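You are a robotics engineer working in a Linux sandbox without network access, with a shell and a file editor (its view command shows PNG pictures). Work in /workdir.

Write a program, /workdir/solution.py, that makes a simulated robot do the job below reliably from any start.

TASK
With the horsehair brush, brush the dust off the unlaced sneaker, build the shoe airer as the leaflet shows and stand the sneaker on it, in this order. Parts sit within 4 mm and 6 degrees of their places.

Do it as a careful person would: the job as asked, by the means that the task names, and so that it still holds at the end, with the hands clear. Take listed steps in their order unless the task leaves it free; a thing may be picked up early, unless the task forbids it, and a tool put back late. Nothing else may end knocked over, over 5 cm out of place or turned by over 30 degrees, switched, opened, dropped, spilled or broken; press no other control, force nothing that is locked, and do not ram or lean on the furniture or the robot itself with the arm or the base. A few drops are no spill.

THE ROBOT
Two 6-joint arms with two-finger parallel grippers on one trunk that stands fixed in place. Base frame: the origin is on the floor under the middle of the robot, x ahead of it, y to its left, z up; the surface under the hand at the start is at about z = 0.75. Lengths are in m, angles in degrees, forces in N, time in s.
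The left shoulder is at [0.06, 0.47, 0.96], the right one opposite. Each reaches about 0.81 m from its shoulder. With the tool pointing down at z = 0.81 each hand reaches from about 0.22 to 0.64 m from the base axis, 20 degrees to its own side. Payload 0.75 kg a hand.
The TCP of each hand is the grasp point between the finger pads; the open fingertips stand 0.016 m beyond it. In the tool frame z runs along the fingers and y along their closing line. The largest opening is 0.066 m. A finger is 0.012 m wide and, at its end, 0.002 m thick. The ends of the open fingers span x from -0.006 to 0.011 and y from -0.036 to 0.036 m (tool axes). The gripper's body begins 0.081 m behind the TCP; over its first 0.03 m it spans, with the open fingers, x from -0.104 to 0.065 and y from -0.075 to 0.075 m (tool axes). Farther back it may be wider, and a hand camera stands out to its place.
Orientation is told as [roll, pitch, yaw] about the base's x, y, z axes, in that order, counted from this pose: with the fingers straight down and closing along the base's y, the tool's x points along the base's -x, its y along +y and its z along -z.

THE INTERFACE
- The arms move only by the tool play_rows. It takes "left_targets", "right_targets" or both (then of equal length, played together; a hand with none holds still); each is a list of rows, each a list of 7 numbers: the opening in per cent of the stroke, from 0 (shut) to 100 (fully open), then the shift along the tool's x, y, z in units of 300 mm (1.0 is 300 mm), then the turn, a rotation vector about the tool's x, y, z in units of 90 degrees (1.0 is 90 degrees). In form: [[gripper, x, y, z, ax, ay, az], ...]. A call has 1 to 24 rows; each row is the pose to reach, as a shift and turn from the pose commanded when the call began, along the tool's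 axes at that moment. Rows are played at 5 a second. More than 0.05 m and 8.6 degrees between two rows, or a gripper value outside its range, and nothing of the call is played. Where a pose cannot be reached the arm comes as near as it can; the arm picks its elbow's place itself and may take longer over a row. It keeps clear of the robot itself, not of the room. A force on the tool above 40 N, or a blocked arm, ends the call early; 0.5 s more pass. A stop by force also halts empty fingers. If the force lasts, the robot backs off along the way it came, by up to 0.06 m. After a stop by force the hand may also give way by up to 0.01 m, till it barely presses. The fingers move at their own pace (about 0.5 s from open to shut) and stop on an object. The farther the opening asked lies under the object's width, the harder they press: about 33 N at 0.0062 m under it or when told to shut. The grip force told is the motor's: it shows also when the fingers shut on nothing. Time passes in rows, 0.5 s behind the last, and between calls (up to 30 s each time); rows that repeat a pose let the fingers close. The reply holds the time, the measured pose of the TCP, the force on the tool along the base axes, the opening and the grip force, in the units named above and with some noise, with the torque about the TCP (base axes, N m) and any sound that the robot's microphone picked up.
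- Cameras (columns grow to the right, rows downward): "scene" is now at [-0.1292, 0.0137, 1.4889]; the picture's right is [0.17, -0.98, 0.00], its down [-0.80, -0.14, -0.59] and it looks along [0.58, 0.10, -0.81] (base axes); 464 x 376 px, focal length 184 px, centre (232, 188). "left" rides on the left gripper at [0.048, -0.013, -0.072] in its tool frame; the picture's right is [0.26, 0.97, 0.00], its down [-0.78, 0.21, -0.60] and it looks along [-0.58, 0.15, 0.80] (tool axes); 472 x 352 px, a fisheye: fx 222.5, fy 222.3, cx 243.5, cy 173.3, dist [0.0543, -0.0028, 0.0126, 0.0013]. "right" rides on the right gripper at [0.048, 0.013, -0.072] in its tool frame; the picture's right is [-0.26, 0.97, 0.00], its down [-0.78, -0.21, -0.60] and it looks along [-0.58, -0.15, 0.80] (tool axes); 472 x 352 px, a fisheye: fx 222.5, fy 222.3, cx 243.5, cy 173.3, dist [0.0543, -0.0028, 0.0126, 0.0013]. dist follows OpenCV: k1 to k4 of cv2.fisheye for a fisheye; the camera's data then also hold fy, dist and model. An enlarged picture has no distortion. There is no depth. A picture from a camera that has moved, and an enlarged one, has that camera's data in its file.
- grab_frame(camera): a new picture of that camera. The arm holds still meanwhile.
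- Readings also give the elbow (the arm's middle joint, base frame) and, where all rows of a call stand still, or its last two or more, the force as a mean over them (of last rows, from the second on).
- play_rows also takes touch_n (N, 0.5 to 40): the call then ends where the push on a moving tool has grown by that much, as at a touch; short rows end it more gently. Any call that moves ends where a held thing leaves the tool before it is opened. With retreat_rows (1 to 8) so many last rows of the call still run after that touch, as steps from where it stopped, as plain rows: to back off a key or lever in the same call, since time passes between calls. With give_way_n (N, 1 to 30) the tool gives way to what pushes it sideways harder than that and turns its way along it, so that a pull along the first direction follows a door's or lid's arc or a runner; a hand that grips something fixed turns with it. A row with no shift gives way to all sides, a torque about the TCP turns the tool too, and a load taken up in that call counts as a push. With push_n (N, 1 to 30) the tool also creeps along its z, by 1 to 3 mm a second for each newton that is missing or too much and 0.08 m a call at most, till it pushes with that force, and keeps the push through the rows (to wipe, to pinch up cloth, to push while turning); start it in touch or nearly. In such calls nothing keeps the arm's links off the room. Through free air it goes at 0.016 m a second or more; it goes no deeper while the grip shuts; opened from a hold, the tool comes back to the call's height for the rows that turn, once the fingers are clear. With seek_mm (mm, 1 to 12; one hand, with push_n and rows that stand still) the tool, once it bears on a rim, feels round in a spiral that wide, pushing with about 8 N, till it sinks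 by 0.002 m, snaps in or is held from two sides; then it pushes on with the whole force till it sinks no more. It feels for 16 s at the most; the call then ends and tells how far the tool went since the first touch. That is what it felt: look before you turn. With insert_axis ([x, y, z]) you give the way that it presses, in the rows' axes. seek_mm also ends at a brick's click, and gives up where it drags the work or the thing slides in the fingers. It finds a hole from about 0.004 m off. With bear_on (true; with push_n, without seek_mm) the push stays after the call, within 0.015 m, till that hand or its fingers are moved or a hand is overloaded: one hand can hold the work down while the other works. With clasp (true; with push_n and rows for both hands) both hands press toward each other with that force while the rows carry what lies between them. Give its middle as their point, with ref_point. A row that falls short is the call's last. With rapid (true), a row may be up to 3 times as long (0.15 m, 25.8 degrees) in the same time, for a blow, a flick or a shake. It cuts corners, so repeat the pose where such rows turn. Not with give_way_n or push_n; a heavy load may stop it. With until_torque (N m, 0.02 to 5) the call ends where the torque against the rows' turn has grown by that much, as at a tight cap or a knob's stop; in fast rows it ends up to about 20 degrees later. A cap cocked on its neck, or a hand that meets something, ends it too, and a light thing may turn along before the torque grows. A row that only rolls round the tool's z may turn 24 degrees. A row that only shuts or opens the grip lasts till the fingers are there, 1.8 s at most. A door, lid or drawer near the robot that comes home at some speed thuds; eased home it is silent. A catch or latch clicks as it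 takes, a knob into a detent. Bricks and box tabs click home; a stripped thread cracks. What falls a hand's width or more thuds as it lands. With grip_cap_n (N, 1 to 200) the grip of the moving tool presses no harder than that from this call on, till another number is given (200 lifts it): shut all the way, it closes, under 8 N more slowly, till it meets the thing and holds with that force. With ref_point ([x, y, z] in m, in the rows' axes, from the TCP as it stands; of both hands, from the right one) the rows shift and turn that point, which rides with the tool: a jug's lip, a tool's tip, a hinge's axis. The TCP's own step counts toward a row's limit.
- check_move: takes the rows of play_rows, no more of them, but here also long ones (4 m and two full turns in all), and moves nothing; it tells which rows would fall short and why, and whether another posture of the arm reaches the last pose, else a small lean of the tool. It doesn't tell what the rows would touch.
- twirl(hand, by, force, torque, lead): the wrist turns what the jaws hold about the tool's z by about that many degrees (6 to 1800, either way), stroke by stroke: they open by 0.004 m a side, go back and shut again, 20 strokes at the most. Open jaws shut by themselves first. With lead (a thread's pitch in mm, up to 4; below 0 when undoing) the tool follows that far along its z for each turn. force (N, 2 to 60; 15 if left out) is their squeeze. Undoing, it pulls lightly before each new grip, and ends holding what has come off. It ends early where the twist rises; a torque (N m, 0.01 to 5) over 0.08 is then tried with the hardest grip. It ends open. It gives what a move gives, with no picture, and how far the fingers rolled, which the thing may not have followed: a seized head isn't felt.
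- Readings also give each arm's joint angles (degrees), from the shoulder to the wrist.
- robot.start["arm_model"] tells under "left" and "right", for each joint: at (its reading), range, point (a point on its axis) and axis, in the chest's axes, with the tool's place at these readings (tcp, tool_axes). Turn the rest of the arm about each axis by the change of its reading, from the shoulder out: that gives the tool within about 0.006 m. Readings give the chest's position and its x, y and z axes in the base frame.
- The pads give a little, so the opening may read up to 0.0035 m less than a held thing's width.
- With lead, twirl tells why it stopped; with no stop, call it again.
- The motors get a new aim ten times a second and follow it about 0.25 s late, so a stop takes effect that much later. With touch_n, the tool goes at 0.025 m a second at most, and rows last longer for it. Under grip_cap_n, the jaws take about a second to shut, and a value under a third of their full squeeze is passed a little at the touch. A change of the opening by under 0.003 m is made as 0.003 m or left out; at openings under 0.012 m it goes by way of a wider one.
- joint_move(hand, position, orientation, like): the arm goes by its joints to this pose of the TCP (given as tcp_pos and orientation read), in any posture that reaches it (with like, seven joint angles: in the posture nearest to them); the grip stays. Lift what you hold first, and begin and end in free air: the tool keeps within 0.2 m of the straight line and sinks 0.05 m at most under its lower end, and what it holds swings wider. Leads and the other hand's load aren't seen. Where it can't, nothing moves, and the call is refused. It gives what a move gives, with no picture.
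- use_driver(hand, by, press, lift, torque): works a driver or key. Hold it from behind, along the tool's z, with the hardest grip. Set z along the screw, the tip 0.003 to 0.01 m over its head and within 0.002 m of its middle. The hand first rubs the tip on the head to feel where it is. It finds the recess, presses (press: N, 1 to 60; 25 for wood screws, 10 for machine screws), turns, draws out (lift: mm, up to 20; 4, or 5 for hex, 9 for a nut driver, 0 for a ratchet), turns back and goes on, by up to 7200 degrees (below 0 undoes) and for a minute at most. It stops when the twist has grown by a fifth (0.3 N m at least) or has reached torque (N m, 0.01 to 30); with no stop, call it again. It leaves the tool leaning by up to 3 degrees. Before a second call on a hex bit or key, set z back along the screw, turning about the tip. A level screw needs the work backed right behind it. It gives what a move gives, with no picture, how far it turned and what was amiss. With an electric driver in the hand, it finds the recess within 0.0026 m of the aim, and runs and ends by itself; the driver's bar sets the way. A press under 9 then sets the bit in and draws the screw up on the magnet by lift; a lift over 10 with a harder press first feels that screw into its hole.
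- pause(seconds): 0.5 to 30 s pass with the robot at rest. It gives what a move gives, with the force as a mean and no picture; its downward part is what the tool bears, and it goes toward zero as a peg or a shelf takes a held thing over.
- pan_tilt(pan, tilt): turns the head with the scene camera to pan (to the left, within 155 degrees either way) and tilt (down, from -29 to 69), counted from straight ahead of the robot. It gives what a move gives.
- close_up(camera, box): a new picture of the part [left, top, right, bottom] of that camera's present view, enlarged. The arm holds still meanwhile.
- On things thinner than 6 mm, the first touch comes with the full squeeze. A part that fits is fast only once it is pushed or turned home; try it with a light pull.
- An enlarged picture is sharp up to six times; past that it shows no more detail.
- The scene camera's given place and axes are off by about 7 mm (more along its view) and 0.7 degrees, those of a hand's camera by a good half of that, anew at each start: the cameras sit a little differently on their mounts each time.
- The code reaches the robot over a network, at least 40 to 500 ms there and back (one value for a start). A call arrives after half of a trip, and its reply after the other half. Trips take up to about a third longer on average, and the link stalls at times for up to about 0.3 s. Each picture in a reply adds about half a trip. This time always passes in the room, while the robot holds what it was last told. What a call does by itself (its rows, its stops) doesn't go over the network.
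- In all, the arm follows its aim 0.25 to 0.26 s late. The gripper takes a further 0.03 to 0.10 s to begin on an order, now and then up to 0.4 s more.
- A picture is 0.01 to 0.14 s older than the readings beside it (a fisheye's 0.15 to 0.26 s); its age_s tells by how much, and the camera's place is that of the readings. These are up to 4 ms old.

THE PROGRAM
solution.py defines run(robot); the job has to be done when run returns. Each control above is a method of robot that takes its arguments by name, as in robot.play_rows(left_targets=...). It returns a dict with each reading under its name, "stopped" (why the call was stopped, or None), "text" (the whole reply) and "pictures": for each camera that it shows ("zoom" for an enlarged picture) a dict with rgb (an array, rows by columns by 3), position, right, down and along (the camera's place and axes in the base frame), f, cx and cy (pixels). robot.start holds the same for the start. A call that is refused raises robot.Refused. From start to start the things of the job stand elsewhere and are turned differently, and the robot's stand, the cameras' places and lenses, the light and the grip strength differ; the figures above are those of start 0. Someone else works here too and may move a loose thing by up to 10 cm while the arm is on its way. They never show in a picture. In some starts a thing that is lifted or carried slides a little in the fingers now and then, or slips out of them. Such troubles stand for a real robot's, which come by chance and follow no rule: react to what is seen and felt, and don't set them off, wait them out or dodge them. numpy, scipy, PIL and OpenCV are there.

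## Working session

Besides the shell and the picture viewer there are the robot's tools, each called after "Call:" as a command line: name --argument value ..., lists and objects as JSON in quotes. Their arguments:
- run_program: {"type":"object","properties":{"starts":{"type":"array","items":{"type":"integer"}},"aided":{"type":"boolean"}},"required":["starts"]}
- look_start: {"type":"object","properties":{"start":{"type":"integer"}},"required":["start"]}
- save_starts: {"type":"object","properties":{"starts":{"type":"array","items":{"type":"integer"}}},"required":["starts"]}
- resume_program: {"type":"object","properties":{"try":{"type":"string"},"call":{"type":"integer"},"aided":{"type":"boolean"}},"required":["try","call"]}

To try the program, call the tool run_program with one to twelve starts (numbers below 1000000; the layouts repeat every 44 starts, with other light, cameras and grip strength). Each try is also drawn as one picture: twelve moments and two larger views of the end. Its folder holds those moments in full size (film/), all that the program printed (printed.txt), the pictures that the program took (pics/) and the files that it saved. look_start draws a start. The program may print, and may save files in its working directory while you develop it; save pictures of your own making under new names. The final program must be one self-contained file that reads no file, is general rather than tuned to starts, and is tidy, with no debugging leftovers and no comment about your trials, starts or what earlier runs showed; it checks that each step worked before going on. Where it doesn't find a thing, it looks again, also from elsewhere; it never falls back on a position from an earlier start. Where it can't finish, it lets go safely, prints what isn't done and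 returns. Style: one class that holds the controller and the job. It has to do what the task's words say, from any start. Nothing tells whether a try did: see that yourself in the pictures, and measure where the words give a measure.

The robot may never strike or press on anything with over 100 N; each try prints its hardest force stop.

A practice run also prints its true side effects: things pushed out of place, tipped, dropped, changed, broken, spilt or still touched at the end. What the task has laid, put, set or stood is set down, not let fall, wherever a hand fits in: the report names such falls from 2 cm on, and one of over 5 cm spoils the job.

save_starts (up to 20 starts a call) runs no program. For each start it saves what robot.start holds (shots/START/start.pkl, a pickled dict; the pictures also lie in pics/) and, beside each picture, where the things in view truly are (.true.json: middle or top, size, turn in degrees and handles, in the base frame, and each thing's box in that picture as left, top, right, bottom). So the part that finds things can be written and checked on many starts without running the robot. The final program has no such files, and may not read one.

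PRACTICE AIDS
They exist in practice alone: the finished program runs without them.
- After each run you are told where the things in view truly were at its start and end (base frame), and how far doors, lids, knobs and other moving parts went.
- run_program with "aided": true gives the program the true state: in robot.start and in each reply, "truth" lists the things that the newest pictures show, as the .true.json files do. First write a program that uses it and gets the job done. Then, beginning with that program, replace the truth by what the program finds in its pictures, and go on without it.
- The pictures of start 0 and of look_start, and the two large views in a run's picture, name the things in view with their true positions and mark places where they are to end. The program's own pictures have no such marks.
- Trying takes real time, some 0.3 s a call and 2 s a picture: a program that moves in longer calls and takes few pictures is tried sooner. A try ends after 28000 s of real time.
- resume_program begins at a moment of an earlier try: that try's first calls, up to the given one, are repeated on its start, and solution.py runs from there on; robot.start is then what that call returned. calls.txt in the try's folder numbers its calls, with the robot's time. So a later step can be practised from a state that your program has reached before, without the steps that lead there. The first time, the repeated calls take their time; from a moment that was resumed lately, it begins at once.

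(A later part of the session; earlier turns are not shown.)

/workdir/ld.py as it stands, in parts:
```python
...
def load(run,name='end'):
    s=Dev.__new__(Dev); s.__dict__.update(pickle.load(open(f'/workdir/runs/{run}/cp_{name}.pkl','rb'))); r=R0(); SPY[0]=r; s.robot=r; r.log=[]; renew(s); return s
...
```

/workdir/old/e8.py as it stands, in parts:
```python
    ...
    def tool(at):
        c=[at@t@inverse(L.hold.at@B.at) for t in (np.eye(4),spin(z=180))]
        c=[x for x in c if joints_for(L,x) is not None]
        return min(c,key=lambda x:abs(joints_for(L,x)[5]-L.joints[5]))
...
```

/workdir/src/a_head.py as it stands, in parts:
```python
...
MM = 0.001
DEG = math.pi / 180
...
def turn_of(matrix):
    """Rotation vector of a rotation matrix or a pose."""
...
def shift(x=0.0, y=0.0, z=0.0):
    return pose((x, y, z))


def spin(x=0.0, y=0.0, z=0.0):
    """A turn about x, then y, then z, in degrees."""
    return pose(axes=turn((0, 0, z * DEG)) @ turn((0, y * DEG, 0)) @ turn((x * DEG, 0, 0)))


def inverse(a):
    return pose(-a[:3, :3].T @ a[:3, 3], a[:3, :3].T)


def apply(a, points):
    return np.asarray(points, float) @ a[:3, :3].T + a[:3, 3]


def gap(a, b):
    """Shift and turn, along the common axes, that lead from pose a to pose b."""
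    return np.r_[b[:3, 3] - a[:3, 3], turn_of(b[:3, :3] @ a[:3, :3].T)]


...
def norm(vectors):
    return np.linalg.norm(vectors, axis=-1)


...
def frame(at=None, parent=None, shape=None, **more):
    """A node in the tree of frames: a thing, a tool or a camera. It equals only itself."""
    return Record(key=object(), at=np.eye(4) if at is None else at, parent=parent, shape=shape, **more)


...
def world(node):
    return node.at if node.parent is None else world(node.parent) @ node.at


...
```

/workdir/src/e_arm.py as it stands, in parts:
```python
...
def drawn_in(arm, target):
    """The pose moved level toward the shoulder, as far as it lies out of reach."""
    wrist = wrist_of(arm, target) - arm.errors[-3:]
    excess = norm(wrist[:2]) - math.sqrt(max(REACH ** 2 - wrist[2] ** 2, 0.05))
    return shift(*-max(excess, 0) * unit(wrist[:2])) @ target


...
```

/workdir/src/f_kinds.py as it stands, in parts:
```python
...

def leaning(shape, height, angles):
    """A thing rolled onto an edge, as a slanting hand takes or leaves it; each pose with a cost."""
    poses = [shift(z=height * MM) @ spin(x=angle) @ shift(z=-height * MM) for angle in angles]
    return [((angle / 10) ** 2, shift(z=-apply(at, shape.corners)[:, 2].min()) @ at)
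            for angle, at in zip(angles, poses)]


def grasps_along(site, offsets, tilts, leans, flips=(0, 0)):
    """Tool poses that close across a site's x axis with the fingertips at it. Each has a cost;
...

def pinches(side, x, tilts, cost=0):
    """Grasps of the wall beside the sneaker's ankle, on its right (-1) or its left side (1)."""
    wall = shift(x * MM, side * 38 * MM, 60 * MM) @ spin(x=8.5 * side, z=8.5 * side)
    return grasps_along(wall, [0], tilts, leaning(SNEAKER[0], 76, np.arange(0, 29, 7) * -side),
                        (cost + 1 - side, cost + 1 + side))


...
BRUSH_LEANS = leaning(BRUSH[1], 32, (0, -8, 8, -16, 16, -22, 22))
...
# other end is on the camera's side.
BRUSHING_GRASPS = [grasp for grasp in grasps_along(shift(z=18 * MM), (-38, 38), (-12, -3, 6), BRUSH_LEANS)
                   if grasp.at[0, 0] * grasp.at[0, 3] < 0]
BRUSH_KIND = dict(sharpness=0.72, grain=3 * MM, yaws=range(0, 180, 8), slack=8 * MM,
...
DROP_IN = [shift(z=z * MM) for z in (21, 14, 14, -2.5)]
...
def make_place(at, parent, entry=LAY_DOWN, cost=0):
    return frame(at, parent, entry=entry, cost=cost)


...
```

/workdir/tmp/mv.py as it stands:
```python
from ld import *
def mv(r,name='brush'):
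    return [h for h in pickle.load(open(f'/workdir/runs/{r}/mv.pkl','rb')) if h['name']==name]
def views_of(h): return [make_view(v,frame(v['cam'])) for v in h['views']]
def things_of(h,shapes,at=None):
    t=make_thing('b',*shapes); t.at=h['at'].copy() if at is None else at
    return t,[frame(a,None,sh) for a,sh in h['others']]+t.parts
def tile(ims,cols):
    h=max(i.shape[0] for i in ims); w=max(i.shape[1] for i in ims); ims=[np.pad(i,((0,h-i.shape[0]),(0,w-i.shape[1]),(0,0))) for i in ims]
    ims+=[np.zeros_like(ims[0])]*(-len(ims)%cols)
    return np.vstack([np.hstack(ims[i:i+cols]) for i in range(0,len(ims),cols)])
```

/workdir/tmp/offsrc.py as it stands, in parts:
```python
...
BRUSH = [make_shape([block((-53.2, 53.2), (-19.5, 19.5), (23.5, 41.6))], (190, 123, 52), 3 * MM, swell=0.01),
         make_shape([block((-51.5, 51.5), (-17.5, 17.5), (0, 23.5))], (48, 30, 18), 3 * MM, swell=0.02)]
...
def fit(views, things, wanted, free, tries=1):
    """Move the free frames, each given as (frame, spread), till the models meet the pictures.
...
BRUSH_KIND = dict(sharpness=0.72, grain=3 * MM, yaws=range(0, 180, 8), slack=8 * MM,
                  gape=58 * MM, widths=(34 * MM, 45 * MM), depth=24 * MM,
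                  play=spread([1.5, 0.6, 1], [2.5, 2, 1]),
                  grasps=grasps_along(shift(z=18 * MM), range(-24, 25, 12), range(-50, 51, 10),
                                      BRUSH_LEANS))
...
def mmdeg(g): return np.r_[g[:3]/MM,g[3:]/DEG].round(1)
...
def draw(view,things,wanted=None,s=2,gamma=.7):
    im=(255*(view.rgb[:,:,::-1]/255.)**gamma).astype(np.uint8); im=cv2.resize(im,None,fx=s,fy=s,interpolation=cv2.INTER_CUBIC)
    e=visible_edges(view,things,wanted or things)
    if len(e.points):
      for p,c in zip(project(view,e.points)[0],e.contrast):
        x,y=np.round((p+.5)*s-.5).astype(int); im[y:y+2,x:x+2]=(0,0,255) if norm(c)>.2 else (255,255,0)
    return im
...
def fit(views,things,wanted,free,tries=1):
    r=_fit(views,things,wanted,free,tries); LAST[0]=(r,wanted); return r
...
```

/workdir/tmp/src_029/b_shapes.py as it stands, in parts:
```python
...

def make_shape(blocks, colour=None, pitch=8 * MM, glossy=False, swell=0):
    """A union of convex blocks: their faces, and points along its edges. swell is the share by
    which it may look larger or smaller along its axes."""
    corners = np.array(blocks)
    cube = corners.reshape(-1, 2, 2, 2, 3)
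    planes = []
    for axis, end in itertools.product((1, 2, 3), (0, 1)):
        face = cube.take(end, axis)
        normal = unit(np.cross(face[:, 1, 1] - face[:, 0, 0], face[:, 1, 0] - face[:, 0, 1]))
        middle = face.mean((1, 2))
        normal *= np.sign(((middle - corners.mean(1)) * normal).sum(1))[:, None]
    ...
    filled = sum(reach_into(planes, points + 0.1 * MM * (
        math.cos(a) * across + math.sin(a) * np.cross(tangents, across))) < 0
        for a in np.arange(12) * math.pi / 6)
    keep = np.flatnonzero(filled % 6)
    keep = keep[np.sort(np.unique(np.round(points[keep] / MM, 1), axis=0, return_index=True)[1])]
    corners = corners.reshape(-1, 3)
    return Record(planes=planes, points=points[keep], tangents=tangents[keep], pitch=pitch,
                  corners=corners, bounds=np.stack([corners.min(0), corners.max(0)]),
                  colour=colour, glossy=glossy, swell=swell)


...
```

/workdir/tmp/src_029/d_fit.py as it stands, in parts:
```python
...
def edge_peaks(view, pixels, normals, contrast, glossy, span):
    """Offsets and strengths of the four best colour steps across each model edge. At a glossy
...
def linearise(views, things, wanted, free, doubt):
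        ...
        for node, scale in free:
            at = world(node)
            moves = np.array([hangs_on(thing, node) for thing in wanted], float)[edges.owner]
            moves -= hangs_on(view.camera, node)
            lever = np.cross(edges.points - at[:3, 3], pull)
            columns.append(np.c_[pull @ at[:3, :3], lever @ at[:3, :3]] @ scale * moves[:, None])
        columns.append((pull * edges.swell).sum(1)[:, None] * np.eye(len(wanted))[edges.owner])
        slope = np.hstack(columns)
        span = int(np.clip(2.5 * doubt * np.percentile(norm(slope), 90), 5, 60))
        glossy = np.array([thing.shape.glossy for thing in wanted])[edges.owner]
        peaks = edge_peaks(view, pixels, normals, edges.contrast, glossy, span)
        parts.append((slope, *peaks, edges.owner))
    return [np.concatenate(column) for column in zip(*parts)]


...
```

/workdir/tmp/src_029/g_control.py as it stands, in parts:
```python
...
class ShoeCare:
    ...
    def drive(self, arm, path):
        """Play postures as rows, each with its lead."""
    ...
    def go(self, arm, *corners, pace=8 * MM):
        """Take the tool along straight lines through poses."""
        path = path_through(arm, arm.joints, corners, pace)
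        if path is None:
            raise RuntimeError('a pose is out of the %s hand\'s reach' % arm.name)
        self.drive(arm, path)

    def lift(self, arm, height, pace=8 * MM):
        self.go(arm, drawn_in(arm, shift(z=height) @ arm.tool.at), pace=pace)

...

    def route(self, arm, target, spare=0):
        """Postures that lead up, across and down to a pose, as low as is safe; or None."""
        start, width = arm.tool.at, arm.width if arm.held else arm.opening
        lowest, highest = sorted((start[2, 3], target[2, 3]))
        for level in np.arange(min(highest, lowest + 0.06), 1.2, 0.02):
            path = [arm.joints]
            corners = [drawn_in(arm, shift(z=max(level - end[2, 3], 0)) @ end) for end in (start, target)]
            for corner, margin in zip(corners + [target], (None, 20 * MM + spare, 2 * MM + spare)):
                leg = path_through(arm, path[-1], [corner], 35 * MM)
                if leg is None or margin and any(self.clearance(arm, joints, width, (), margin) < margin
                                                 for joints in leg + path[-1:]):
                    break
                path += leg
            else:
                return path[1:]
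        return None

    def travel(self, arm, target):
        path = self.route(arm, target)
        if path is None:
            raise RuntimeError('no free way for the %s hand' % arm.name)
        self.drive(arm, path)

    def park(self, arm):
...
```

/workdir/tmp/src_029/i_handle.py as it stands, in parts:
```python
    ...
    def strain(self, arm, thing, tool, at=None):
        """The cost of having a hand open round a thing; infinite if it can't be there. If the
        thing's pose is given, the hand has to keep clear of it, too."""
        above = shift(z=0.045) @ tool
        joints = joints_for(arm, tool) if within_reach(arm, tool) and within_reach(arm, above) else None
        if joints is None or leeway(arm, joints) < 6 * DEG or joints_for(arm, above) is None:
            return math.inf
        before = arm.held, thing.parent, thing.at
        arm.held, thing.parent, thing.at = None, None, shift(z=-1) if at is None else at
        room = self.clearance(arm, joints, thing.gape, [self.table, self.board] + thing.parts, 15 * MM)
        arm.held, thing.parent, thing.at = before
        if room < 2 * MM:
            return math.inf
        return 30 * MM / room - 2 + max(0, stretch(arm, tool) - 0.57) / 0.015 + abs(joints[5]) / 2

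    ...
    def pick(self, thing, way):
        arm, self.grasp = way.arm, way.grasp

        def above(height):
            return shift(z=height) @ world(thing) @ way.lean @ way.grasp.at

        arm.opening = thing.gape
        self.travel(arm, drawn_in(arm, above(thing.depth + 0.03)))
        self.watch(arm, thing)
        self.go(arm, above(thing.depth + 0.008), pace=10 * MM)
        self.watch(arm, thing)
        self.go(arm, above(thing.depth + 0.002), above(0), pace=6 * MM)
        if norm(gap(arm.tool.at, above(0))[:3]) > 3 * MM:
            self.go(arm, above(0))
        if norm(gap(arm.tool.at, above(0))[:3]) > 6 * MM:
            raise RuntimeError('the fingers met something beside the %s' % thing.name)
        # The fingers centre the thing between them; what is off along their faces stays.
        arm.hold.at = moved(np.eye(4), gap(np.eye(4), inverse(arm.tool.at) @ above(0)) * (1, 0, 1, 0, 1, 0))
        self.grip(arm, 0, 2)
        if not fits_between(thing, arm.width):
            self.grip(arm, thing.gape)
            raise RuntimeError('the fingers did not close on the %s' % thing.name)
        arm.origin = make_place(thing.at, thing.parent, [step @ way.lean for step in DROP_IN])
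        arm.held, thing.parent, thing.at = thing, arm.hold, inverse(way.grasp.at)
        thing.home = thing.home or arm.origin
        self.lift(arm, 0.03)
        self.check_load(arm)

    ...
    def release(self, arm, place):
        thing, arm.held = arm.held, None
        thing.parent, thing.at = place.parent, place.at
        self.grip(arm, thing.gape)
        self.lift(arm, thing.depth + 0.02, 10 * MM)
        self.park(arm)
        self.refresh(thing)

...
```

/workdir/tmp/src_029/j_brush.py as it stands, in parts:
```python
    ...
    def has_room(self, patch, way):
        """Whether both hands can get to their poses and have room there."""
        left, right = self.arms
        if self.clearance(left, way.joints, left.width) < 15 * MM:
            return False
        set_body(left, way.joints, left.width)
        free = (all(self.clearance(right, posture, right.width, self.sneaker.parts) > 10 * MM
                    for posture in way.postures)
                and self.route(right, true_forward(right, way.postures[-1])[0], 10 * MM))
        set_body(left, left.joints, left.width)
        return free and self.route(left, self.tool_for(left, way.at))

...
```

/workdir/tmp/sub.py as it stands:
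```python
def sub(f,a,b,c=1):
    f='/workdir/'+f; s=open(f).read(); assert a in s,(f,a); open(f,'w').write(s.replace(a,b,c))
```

```bash
cd /workdir; cat > /tmp/e.py <<'E'
from sub import sub
# routes
sub('src/g_control.py','''    def route(self, arm, target, spare=0):
        """Postures that lead up, across and down to a pose, as low as is safe; or None."""
        start, width = arm.tool.at, arm.width if arm.held else arm.opening
''','''    def route(self, arm, target, margins=(0, 20 * MM, 2 * MM)):
        """Postures that lead up, across and down to a pose, as low as these legs keep their
        margins; or None."""
        start, width = arm.tool.at, arm.width if arm.held else arm.opening
''')
sub('src/g_control.py','(None, 20 * MM + spare, 2 * MM + spare))','margins)')
sub('src/g_control.py','''        path = self.route(arm, target)
        if path is None:
            raise RuntimeError('no free way for the %s hand' % arm.name)
        self.drive(arm, path)
''','''        for margins in ((2, 20, 2), (2, 6, 2), (0, 20, 2), (0, 4, 1)):
            path = self.route(arm, target, np.array(margins) * MM)
            if path:
                return self.drive(arm, path)
        raise RuntimeError('no free way for the %s hand' % arm.name)
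''')
sub('src/j_brush.py','way.postures[-1])[0], 10 * MM))','way.postures[-1])[0], (0, 30 * MM, 12 * MM)))')
# approach in the fingers' plane
sub('src/f_kinds.py','''def pinches(''','''def backed_off(tool, height):
    """A tool's pose raised by some height in the plane of its fingers."""
    way = (0, 0, 1) - tool[2, 1] * tool[:3, 1]
    return shift(*way * height / way[2]) @ tool


def pinches(''')
sub('src/i_handle.py','above = shift(z=0.045) @ tool','above = backed_off(tool, 0.045)')
sub('src/i_handle.py','return shift(z=height) @ world(thing) @ way.lean @ way.grasp.at','return backed_off(world(thing) @ way.lean @ way.grasp.at, height)')
sub('src/i_handle.py','''        self.lift(arm, thing.depth + 0.02, 10 * MM)
''','''        self.go(arm, drawn_in(arm, backed_off(arm.tool.at, thing.depth + 0.02)), pace=10 * MM)
''')
sub('src/i_handle.py','''        arm.origin = make_place(thing.at, thing.parent, [step @ way.lean for step in DROP_IN])
        arm.held, thing.parent, thing.at = thing, arm.hold, inverse(way.grasp.at)
''','''        back = rolled_back(way.lean, arm.width) if thing is self.brush else np.eye(4)
        arm.origin = make_place(thing.at, thing.parent, [step @ way.lean @ back for step in DROP_IN])
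        arm.held, thing.parent, thing.at = thing, arm.hold, inverse(way.grasp.at) @ back
''')
sub('src/f_kinds.py','''def leaning(shape, height, angles):
    """A thing rolled onto an edge, as a slanting hand takes or leaves it; each pose with a cost."""
    poses = [shift(z=height * MM) @ spin(x=angle) @ shift(z=-height * MM) for angle in angles]
    return [((angle / 10) ** 2, shift(z=-apply(at, shape.corners)[:, 2].min()) @ at)
            for angle, at in zip(angles, poses)]
''','''def rolled(angle, height):
    return shift(z=height * MM) @ spin(x=angle) @ shift(z=-height * MM)


def leaning(shape, height, angles):
    """A thing rolled onto an edge, as a slanting hand takes or leaves it; each pose with a cost."""
    poses = [rolled(angle, height) for angle in angles]
    return [((angle / 10) ** 2, shift(z=-apply(at, shape.corners)[:, 2].min()) @ at)
            for angle, at in zip(angles, poses)]


def rolled_back(lean, width):
    """How far the brush has failed to roll with a slanting hand. It holds the fingers wider then."""
    askew = np.interp(width / MM, (39.2, 41.3, 43.7), (0, 8, 22))
    return rolled(-np.clip(turn_of(lean)[0] / DEG, -askew, askew), 32)
''')
sub('src/f_kinds.py','''BRUSHING_GRASPS = [grasp for grasp in grasps_along(shift(z=18 * MM), (-38, 38), (-12, -3, 6), BRUSH_LEANS)
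''','''BRUSHING_GRASPS = [grasp for grasp in grasps_along(shift(z=18 * MM), (-38, 38), (-12, -3, 6), BRUSH_LEANS[:3])
''')
# roughness
sub('src/b_shapes.py','''glossy=False, swell=0):
    """A union of convex blocks: their faces, and points along its edges. swell is the share by
    which it may look larger or smaller along its axes."""''','''glossy=False, swell=0, rough=0):
    """A union of convex blocks: their faces, and points along its edges. swell is the share by
    which it may look larger or smaller along its axes, rough how far its true edges may stray."""''')
sub('src/b_shapes.py','glossy=glossy, swell=swell)','glossy=glossy, swell=swell, rough=rough)')
sub('src/d_fit.py','''        span = int(np.clip(2.5 * doubt * np.percentile(norm(slope), 90), 5, 60))
        glossy = np.array([thing.shape.glossy for thing in wanted])[edges.owner]
        peaks = edge_peaks(view, pixels, normals, edges.contrast, glossy, span)
        parts.append((slope, *peaks, edges.owner))
''','''        glossy, rough = np.array([(thing.shape.glossy, thing.shape.rough) for thing in wanted])[edges.owner].T
        blur = np.hypot(1, rough * norm(pull))[:, None]
        span = max(2.5 * doubt * np.percentile(norm(slope), 90), 3 + 2 * blur.max())
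        places, *more = edge_peaks(view, pixels, normals, edges.contrast, glossy > 0, int(min(span, 60)))
        parts.append((slope / blur, places / blur, *more, edges.owner))
''')
E
PYTHONPATH=tmp python3 /tmp/e.py; cat tmp/pre_m.py; ls runs/029*/mv.pkl; ps aux | grep replay | cut -c1-200
```

```text
HV2=[]
_m=Dev.measure
def measure(s,views,things,loose,arm=None,*a,**k):
    ok=_m(s,views,things,loose,arm,*a,**k); t=things[0]
    if t.name in('brush','sneaker') and (ok or not HV2 or HV2[-1]['n']!=s.robot.n):
        if HV2 and HV2[-1]['n']==s.robot.n and HV2[-1]['name']==t.name: HV2.pop()
        HV2.append(dict(n=s.robot.n,name=t.name,ok=ok,at=world(t),held=[a.name for a in s.arms if a.held is t],err=s.err(t),
            tool=arm.tool.at.copy() if arm else None,
            views=[dict(rgb=v.rgb.astype(np.uint8),f=v.f,fy=v.focal[1],dist=v.dist,cx=v.centre[0]+.5,cy=v.centre[1]+.5,cam=world(v.camera)) for v in views],
            others=[(world(p),p.shape) for p in s.in_sight() if p not in t.parts]))
    return ok
Dev.measure=measure
cv2.imwrite=lambda *a:0
draw=lambda *a:np.zeros((2,2,3))
checkpoint=lambda *a:0
runs/029_start229/mv.pkl
runs/029_start237/mv.pkl
agent     9312  0.0  0.1   5260  4200 ?        S    02:42   0:00 /bin/bash ./py replay.py 029_start223 tmp/src_029/x3.py pickle.dump(HV2,open('/workdir/runs/029_start223/mv.pkl','wb')); print(len(HV2)
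agent     9893  0.0  0.0   4320  2636 ?        S    02:49   0:00 grep replay
```

```bash
cd /workdir; cat > /tmp/t.py <<'E'
from mv import *
import copy
H=mv('029_start229'); s=load('029_start229','t1'); g=s.brush.at
def shapes(r):
    o=[copy.copy(b) for b in BRUSH]
    for b in o: b.rough=r*MM
    return o
for h in H:
    for a,sh in h['others']: sh.rough=0
    h['V']=views_of(h)
ims=[]
for r in (0,.7,1.5):
    hold=np.eye(4); print('rough',r)
    for i,h in enumerate(H):
        if not h['held']: continue
        T=frame(h['tool']); Hd=frame(hold,T); t,th=things_of(h,shapes(r)); t.parent,t.at=Hd,g
        res=fit(h['V'][:1],th,t.parts,[(Hd,BRUSH_KIND['play'])],24); hold=Hd.at
        if i%6==0 or i==len(H)-1:
            print(h['n'],mmdeg(gap(np.eye(4),hold)),'%d/%d %.2f'%(res.met.sum(),res.count.sum(),res.support),'tilt %.0f'%(math.acos(world(t)[2,2])/DEG),h['err'])
        if i in (3,len(H)-2,len(H)-1): ims.append(draw(h['V'][0],th,t.parts,s=1))
cv2.imwrite('tmp/a.png',tile(ims,3))
E
./py /tmp/t.py
```

```text
Traceback (most recent call last):
  File "/tmp/t.py", line 1, in <module>
    from mv import *
ModuleNotFoundError: No module named 'mv'
```

View /workdir/tmp/a.png

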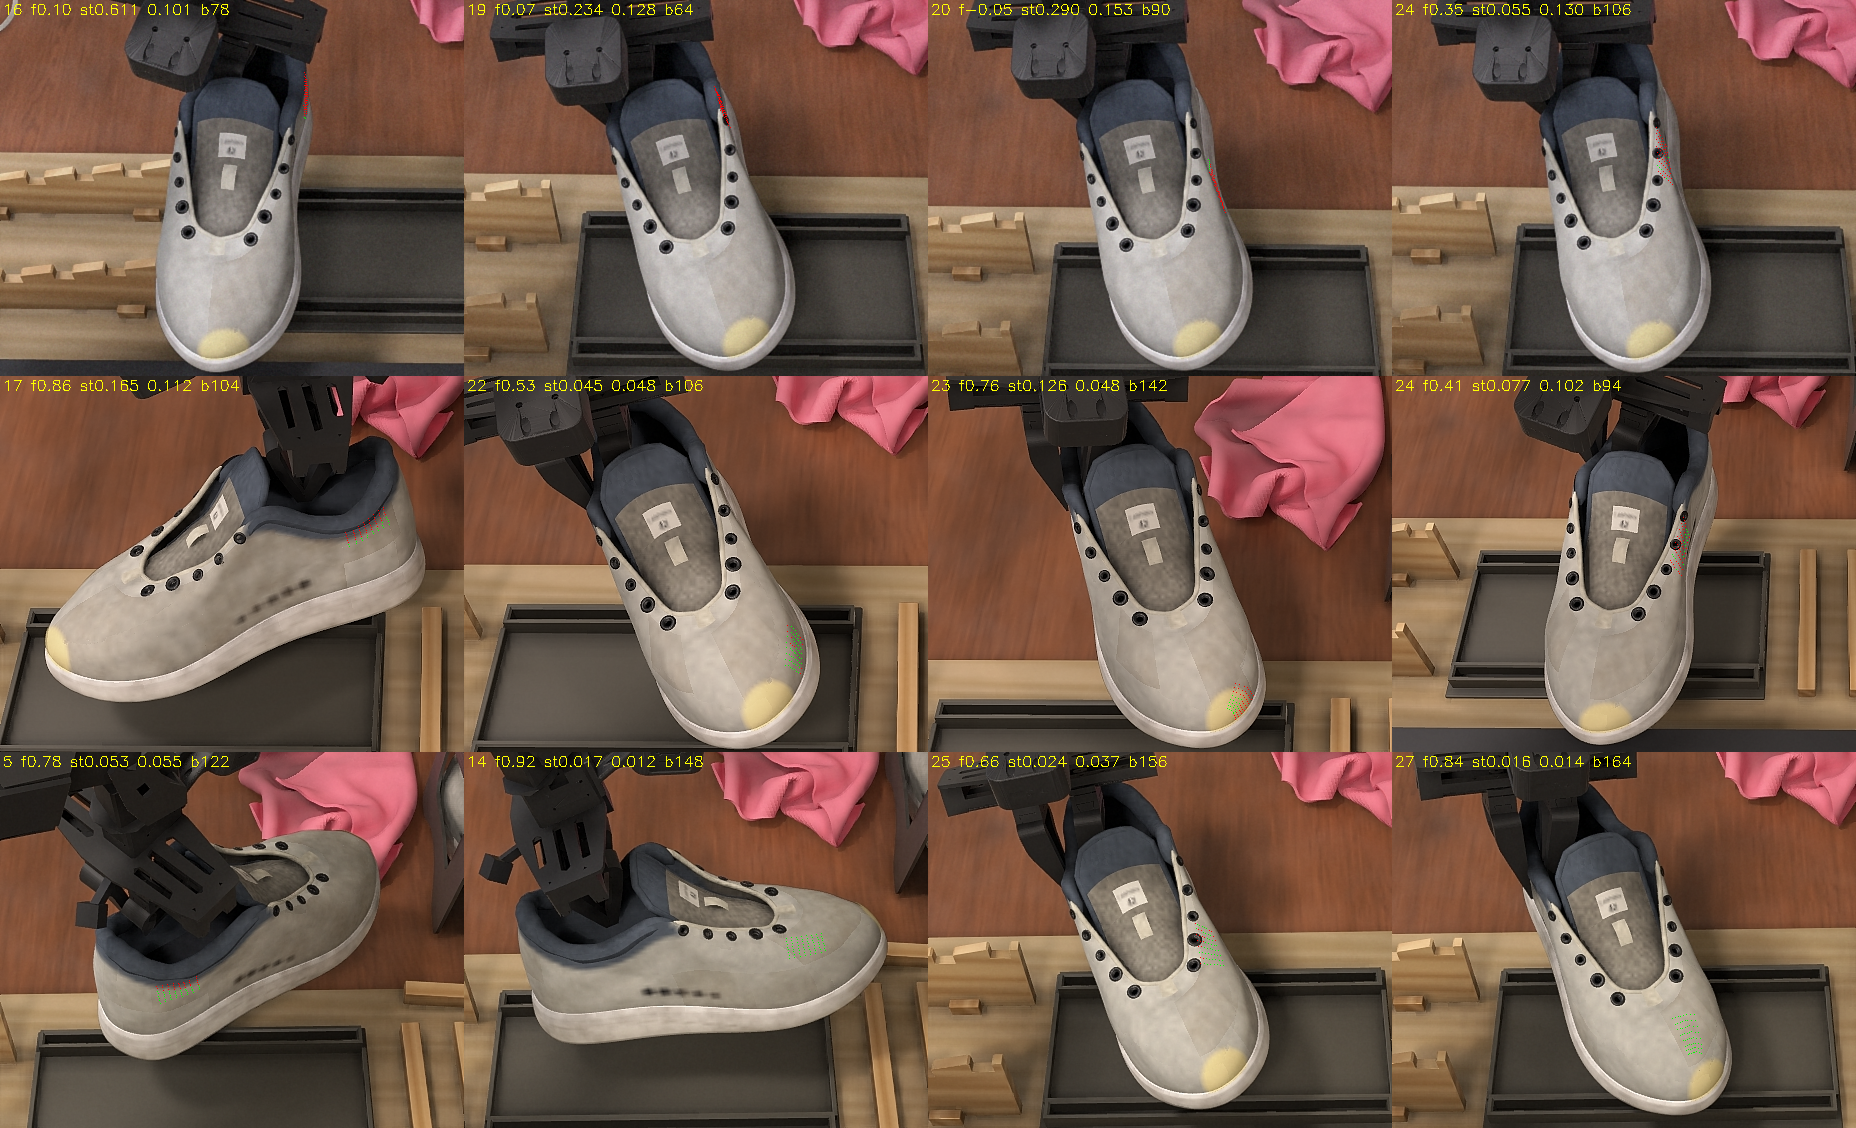

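```bash
cd /workdir; cat py; cp /tmp/t.py tmp/ro.py; ./py tmp/ro.py
```

```text
#!/bin/bash
cd /workdir; PYTHONPATH=$PYTHONPATH:/workdir python3 "$@"
rough 0
101 [-0.2 -0.9 -2.4  4.6 -0.6 -0.5] 29/35 0.52 tilt 6 TRUE(-57 -307 920 y-180 t9) err(2.2 -0.9 0.1)
157 [ 0.9  0.2 -6.3  7.4 -1.7 -0.1] 31/37 0.51 tilt 8 TRUE(-57 -307 920 y179 t4) err(0.8 0.1 0.5)
202 [ 2.4  0.5 -7.4  9.8 -4.2 -0.6] 32/38 0.51 tilt 10 TRUE(-58 -308 920 y180 t2) err(0.1 -0.3 0.1)
247 [ 3.2  0.7 -8.1 10.8 -5.7 -0.8] 32/39 0.51 tilt 10 TRUE(-57 -310 917 y-180 t1) err(-1.0 0.2 3.2)
323 [ 3.7  1.1 -9.  12.7 -7.4 -0.5] 30/38 0.51 tilt 12 TRUE(-54 -309 916 y180 t2) err(0.1 -0.1 2.8)
369 [ 4.1  1.2 -9.7 13.2 -8.1 -0.4] 30/37 0.51 tilt 13 TRUE(-57 -310 914 y180 t3) err(-1.4 0.0 3.7)
411 [  4.9   1.1 -10.1  13.6 -10.    0.2] 34/38 0.51 tilt 14 TRUE(-59 -312 915 y180 t4) err(-0.7 1.0 2.0)
453 [  5.    1.1 -10.6  13.  -10.4   0.1] 33/37 0.51 tilt 13 TRUE(-54 -309 920 y180 t4) err(-1.3 0.2 0.8)
473 [  4.8   1.2 -10.7  12.9  -8.9  -0.2] 21/57 0.20 tilt 24 TRUE(200 -132 813 y-80 t14) err(3.3 1.6 2.5)
rough 0.7
101 [-4.5 -0.8 -2.5  0.5 -0.7 -0.3] 33/35 0.84 tilt 5 TRUE(-57 -307 920 y-180 t9) err(2.2 -0.9 0.1)
157 [-5.4 -0.2 -5.5  0.1 -0.4  0.9] 37/38 0.98 tilt 5 TRUE(-57 -307 920 y179 t4) err(0.8 0.1 0.5)
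202 [-4.4  0.  -6.6  1.3 -2.8  0.3] 37/38 0.98 tilt 3 TRUE(-58 -308 920 y180 t2) err(0.1 -0.3 0.1)
247 [-4.2  0.4 -7.1  2.  -4.1 -0.2] 38/39 0.98 tilt 3 TRUE(-57 -310 917 y-180 t1) err(-1.0 0.2 3.2)
323 [-3.1  0.6 -8.2  4.2 -6.4  0.1] 35/38 0.94 tilt 3 TRUE(-54 -309 916 y180 t2) err(0.1 -0.1 2.8)
369 [-1.4  0.7 -9.6  5.1 -8.1  0.1] 36/39 0.84 tilt 5 TRUE(-57 -310 914 y180 t3) err(-1.4 0.0 3.7)
411 [ -0.3   0.5 -10.3   4.5  -9.1   0.3] 35/39 0.84 tilt 5 TRUE(-59 -312 915 y180 t4) err(-0.7 1.0 2.0)
453 [  0.    0.7 -11.    5.5 -10.1   0.1] 37/39 0.96 tilt 7 TRUE(-54 -309 920 y180 t4) err(-1.3 0.2 0.8)
473 [ -0.3   0.8 -11.3   5.5  -9.7  -0.1] 25/61 0.14 tilt 16 TRUE(200 -132 813 y-80 t14) err(3.3 1.6 2.5)
rough 1.5
101 [-4.7 -0.6 -2.6 -0.9 -1.1 -0.7] 35/35 1.00 tilt 5 TRUE(-57 -307 920 y-180 t9) err(2.2 -0.9 0.1)
157 [-6.2 -0.2 -4.8  0.4 -0.1  0.7] 36/37 0.98 tilt 5 TRUE(-57 -307 920 y179 t4) err(0.8 0.1 0.5)
202 [-6.2 -0.2 -5.6  1.3 -1.5  0.5] 37/38 0.98 tilt 4 TRUE(-58 -308 920 y180 t2) err(0.1 -0.3 0.1)
247 [-5.9 -0.1 -6.   2.2 -3.   0.3] 37/39 0.95 tilt 4 TRUE(-57 -310 917 y-180 t1) err(-1.0 0.2 3.2)
323 [-5.8  0.3 -6.8  3.5 -4.4  0.4] 39/39 1.00 tilt 3 TRUE(-54 -309 916 y180 t2) err(0.1 -0.1 2.8)
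369 [-5.   0.4 -7.7  4.6 -5.5  0.4] 38/40 0.96 tilt 4 TRUE(-57 -310 914 y180 t3) err(-1.4 0.0 3.7)
411 [-4.   0.6 -8.2  5.1 -6.2  0.1] 38/40 0.95 tilt 5 TRUE(-59 -312 915 y180 t4) err(-0.7 1.0 2.0)
453 [-3.6  0.7 -8.8  5.6 -7.2  0. ] 39/40 0.98 tilt 5 TRUE(-54 -309 920 y180 t4) err(-1.3 0.2 0.8)
473 [-3.7  0.5 -9.3  5.9 -7.5 -0.1] 29/63 0.14 tilt 17 TRUE(200 -132 813 y-80 t14) err(3.3 1.6 2.5)
```

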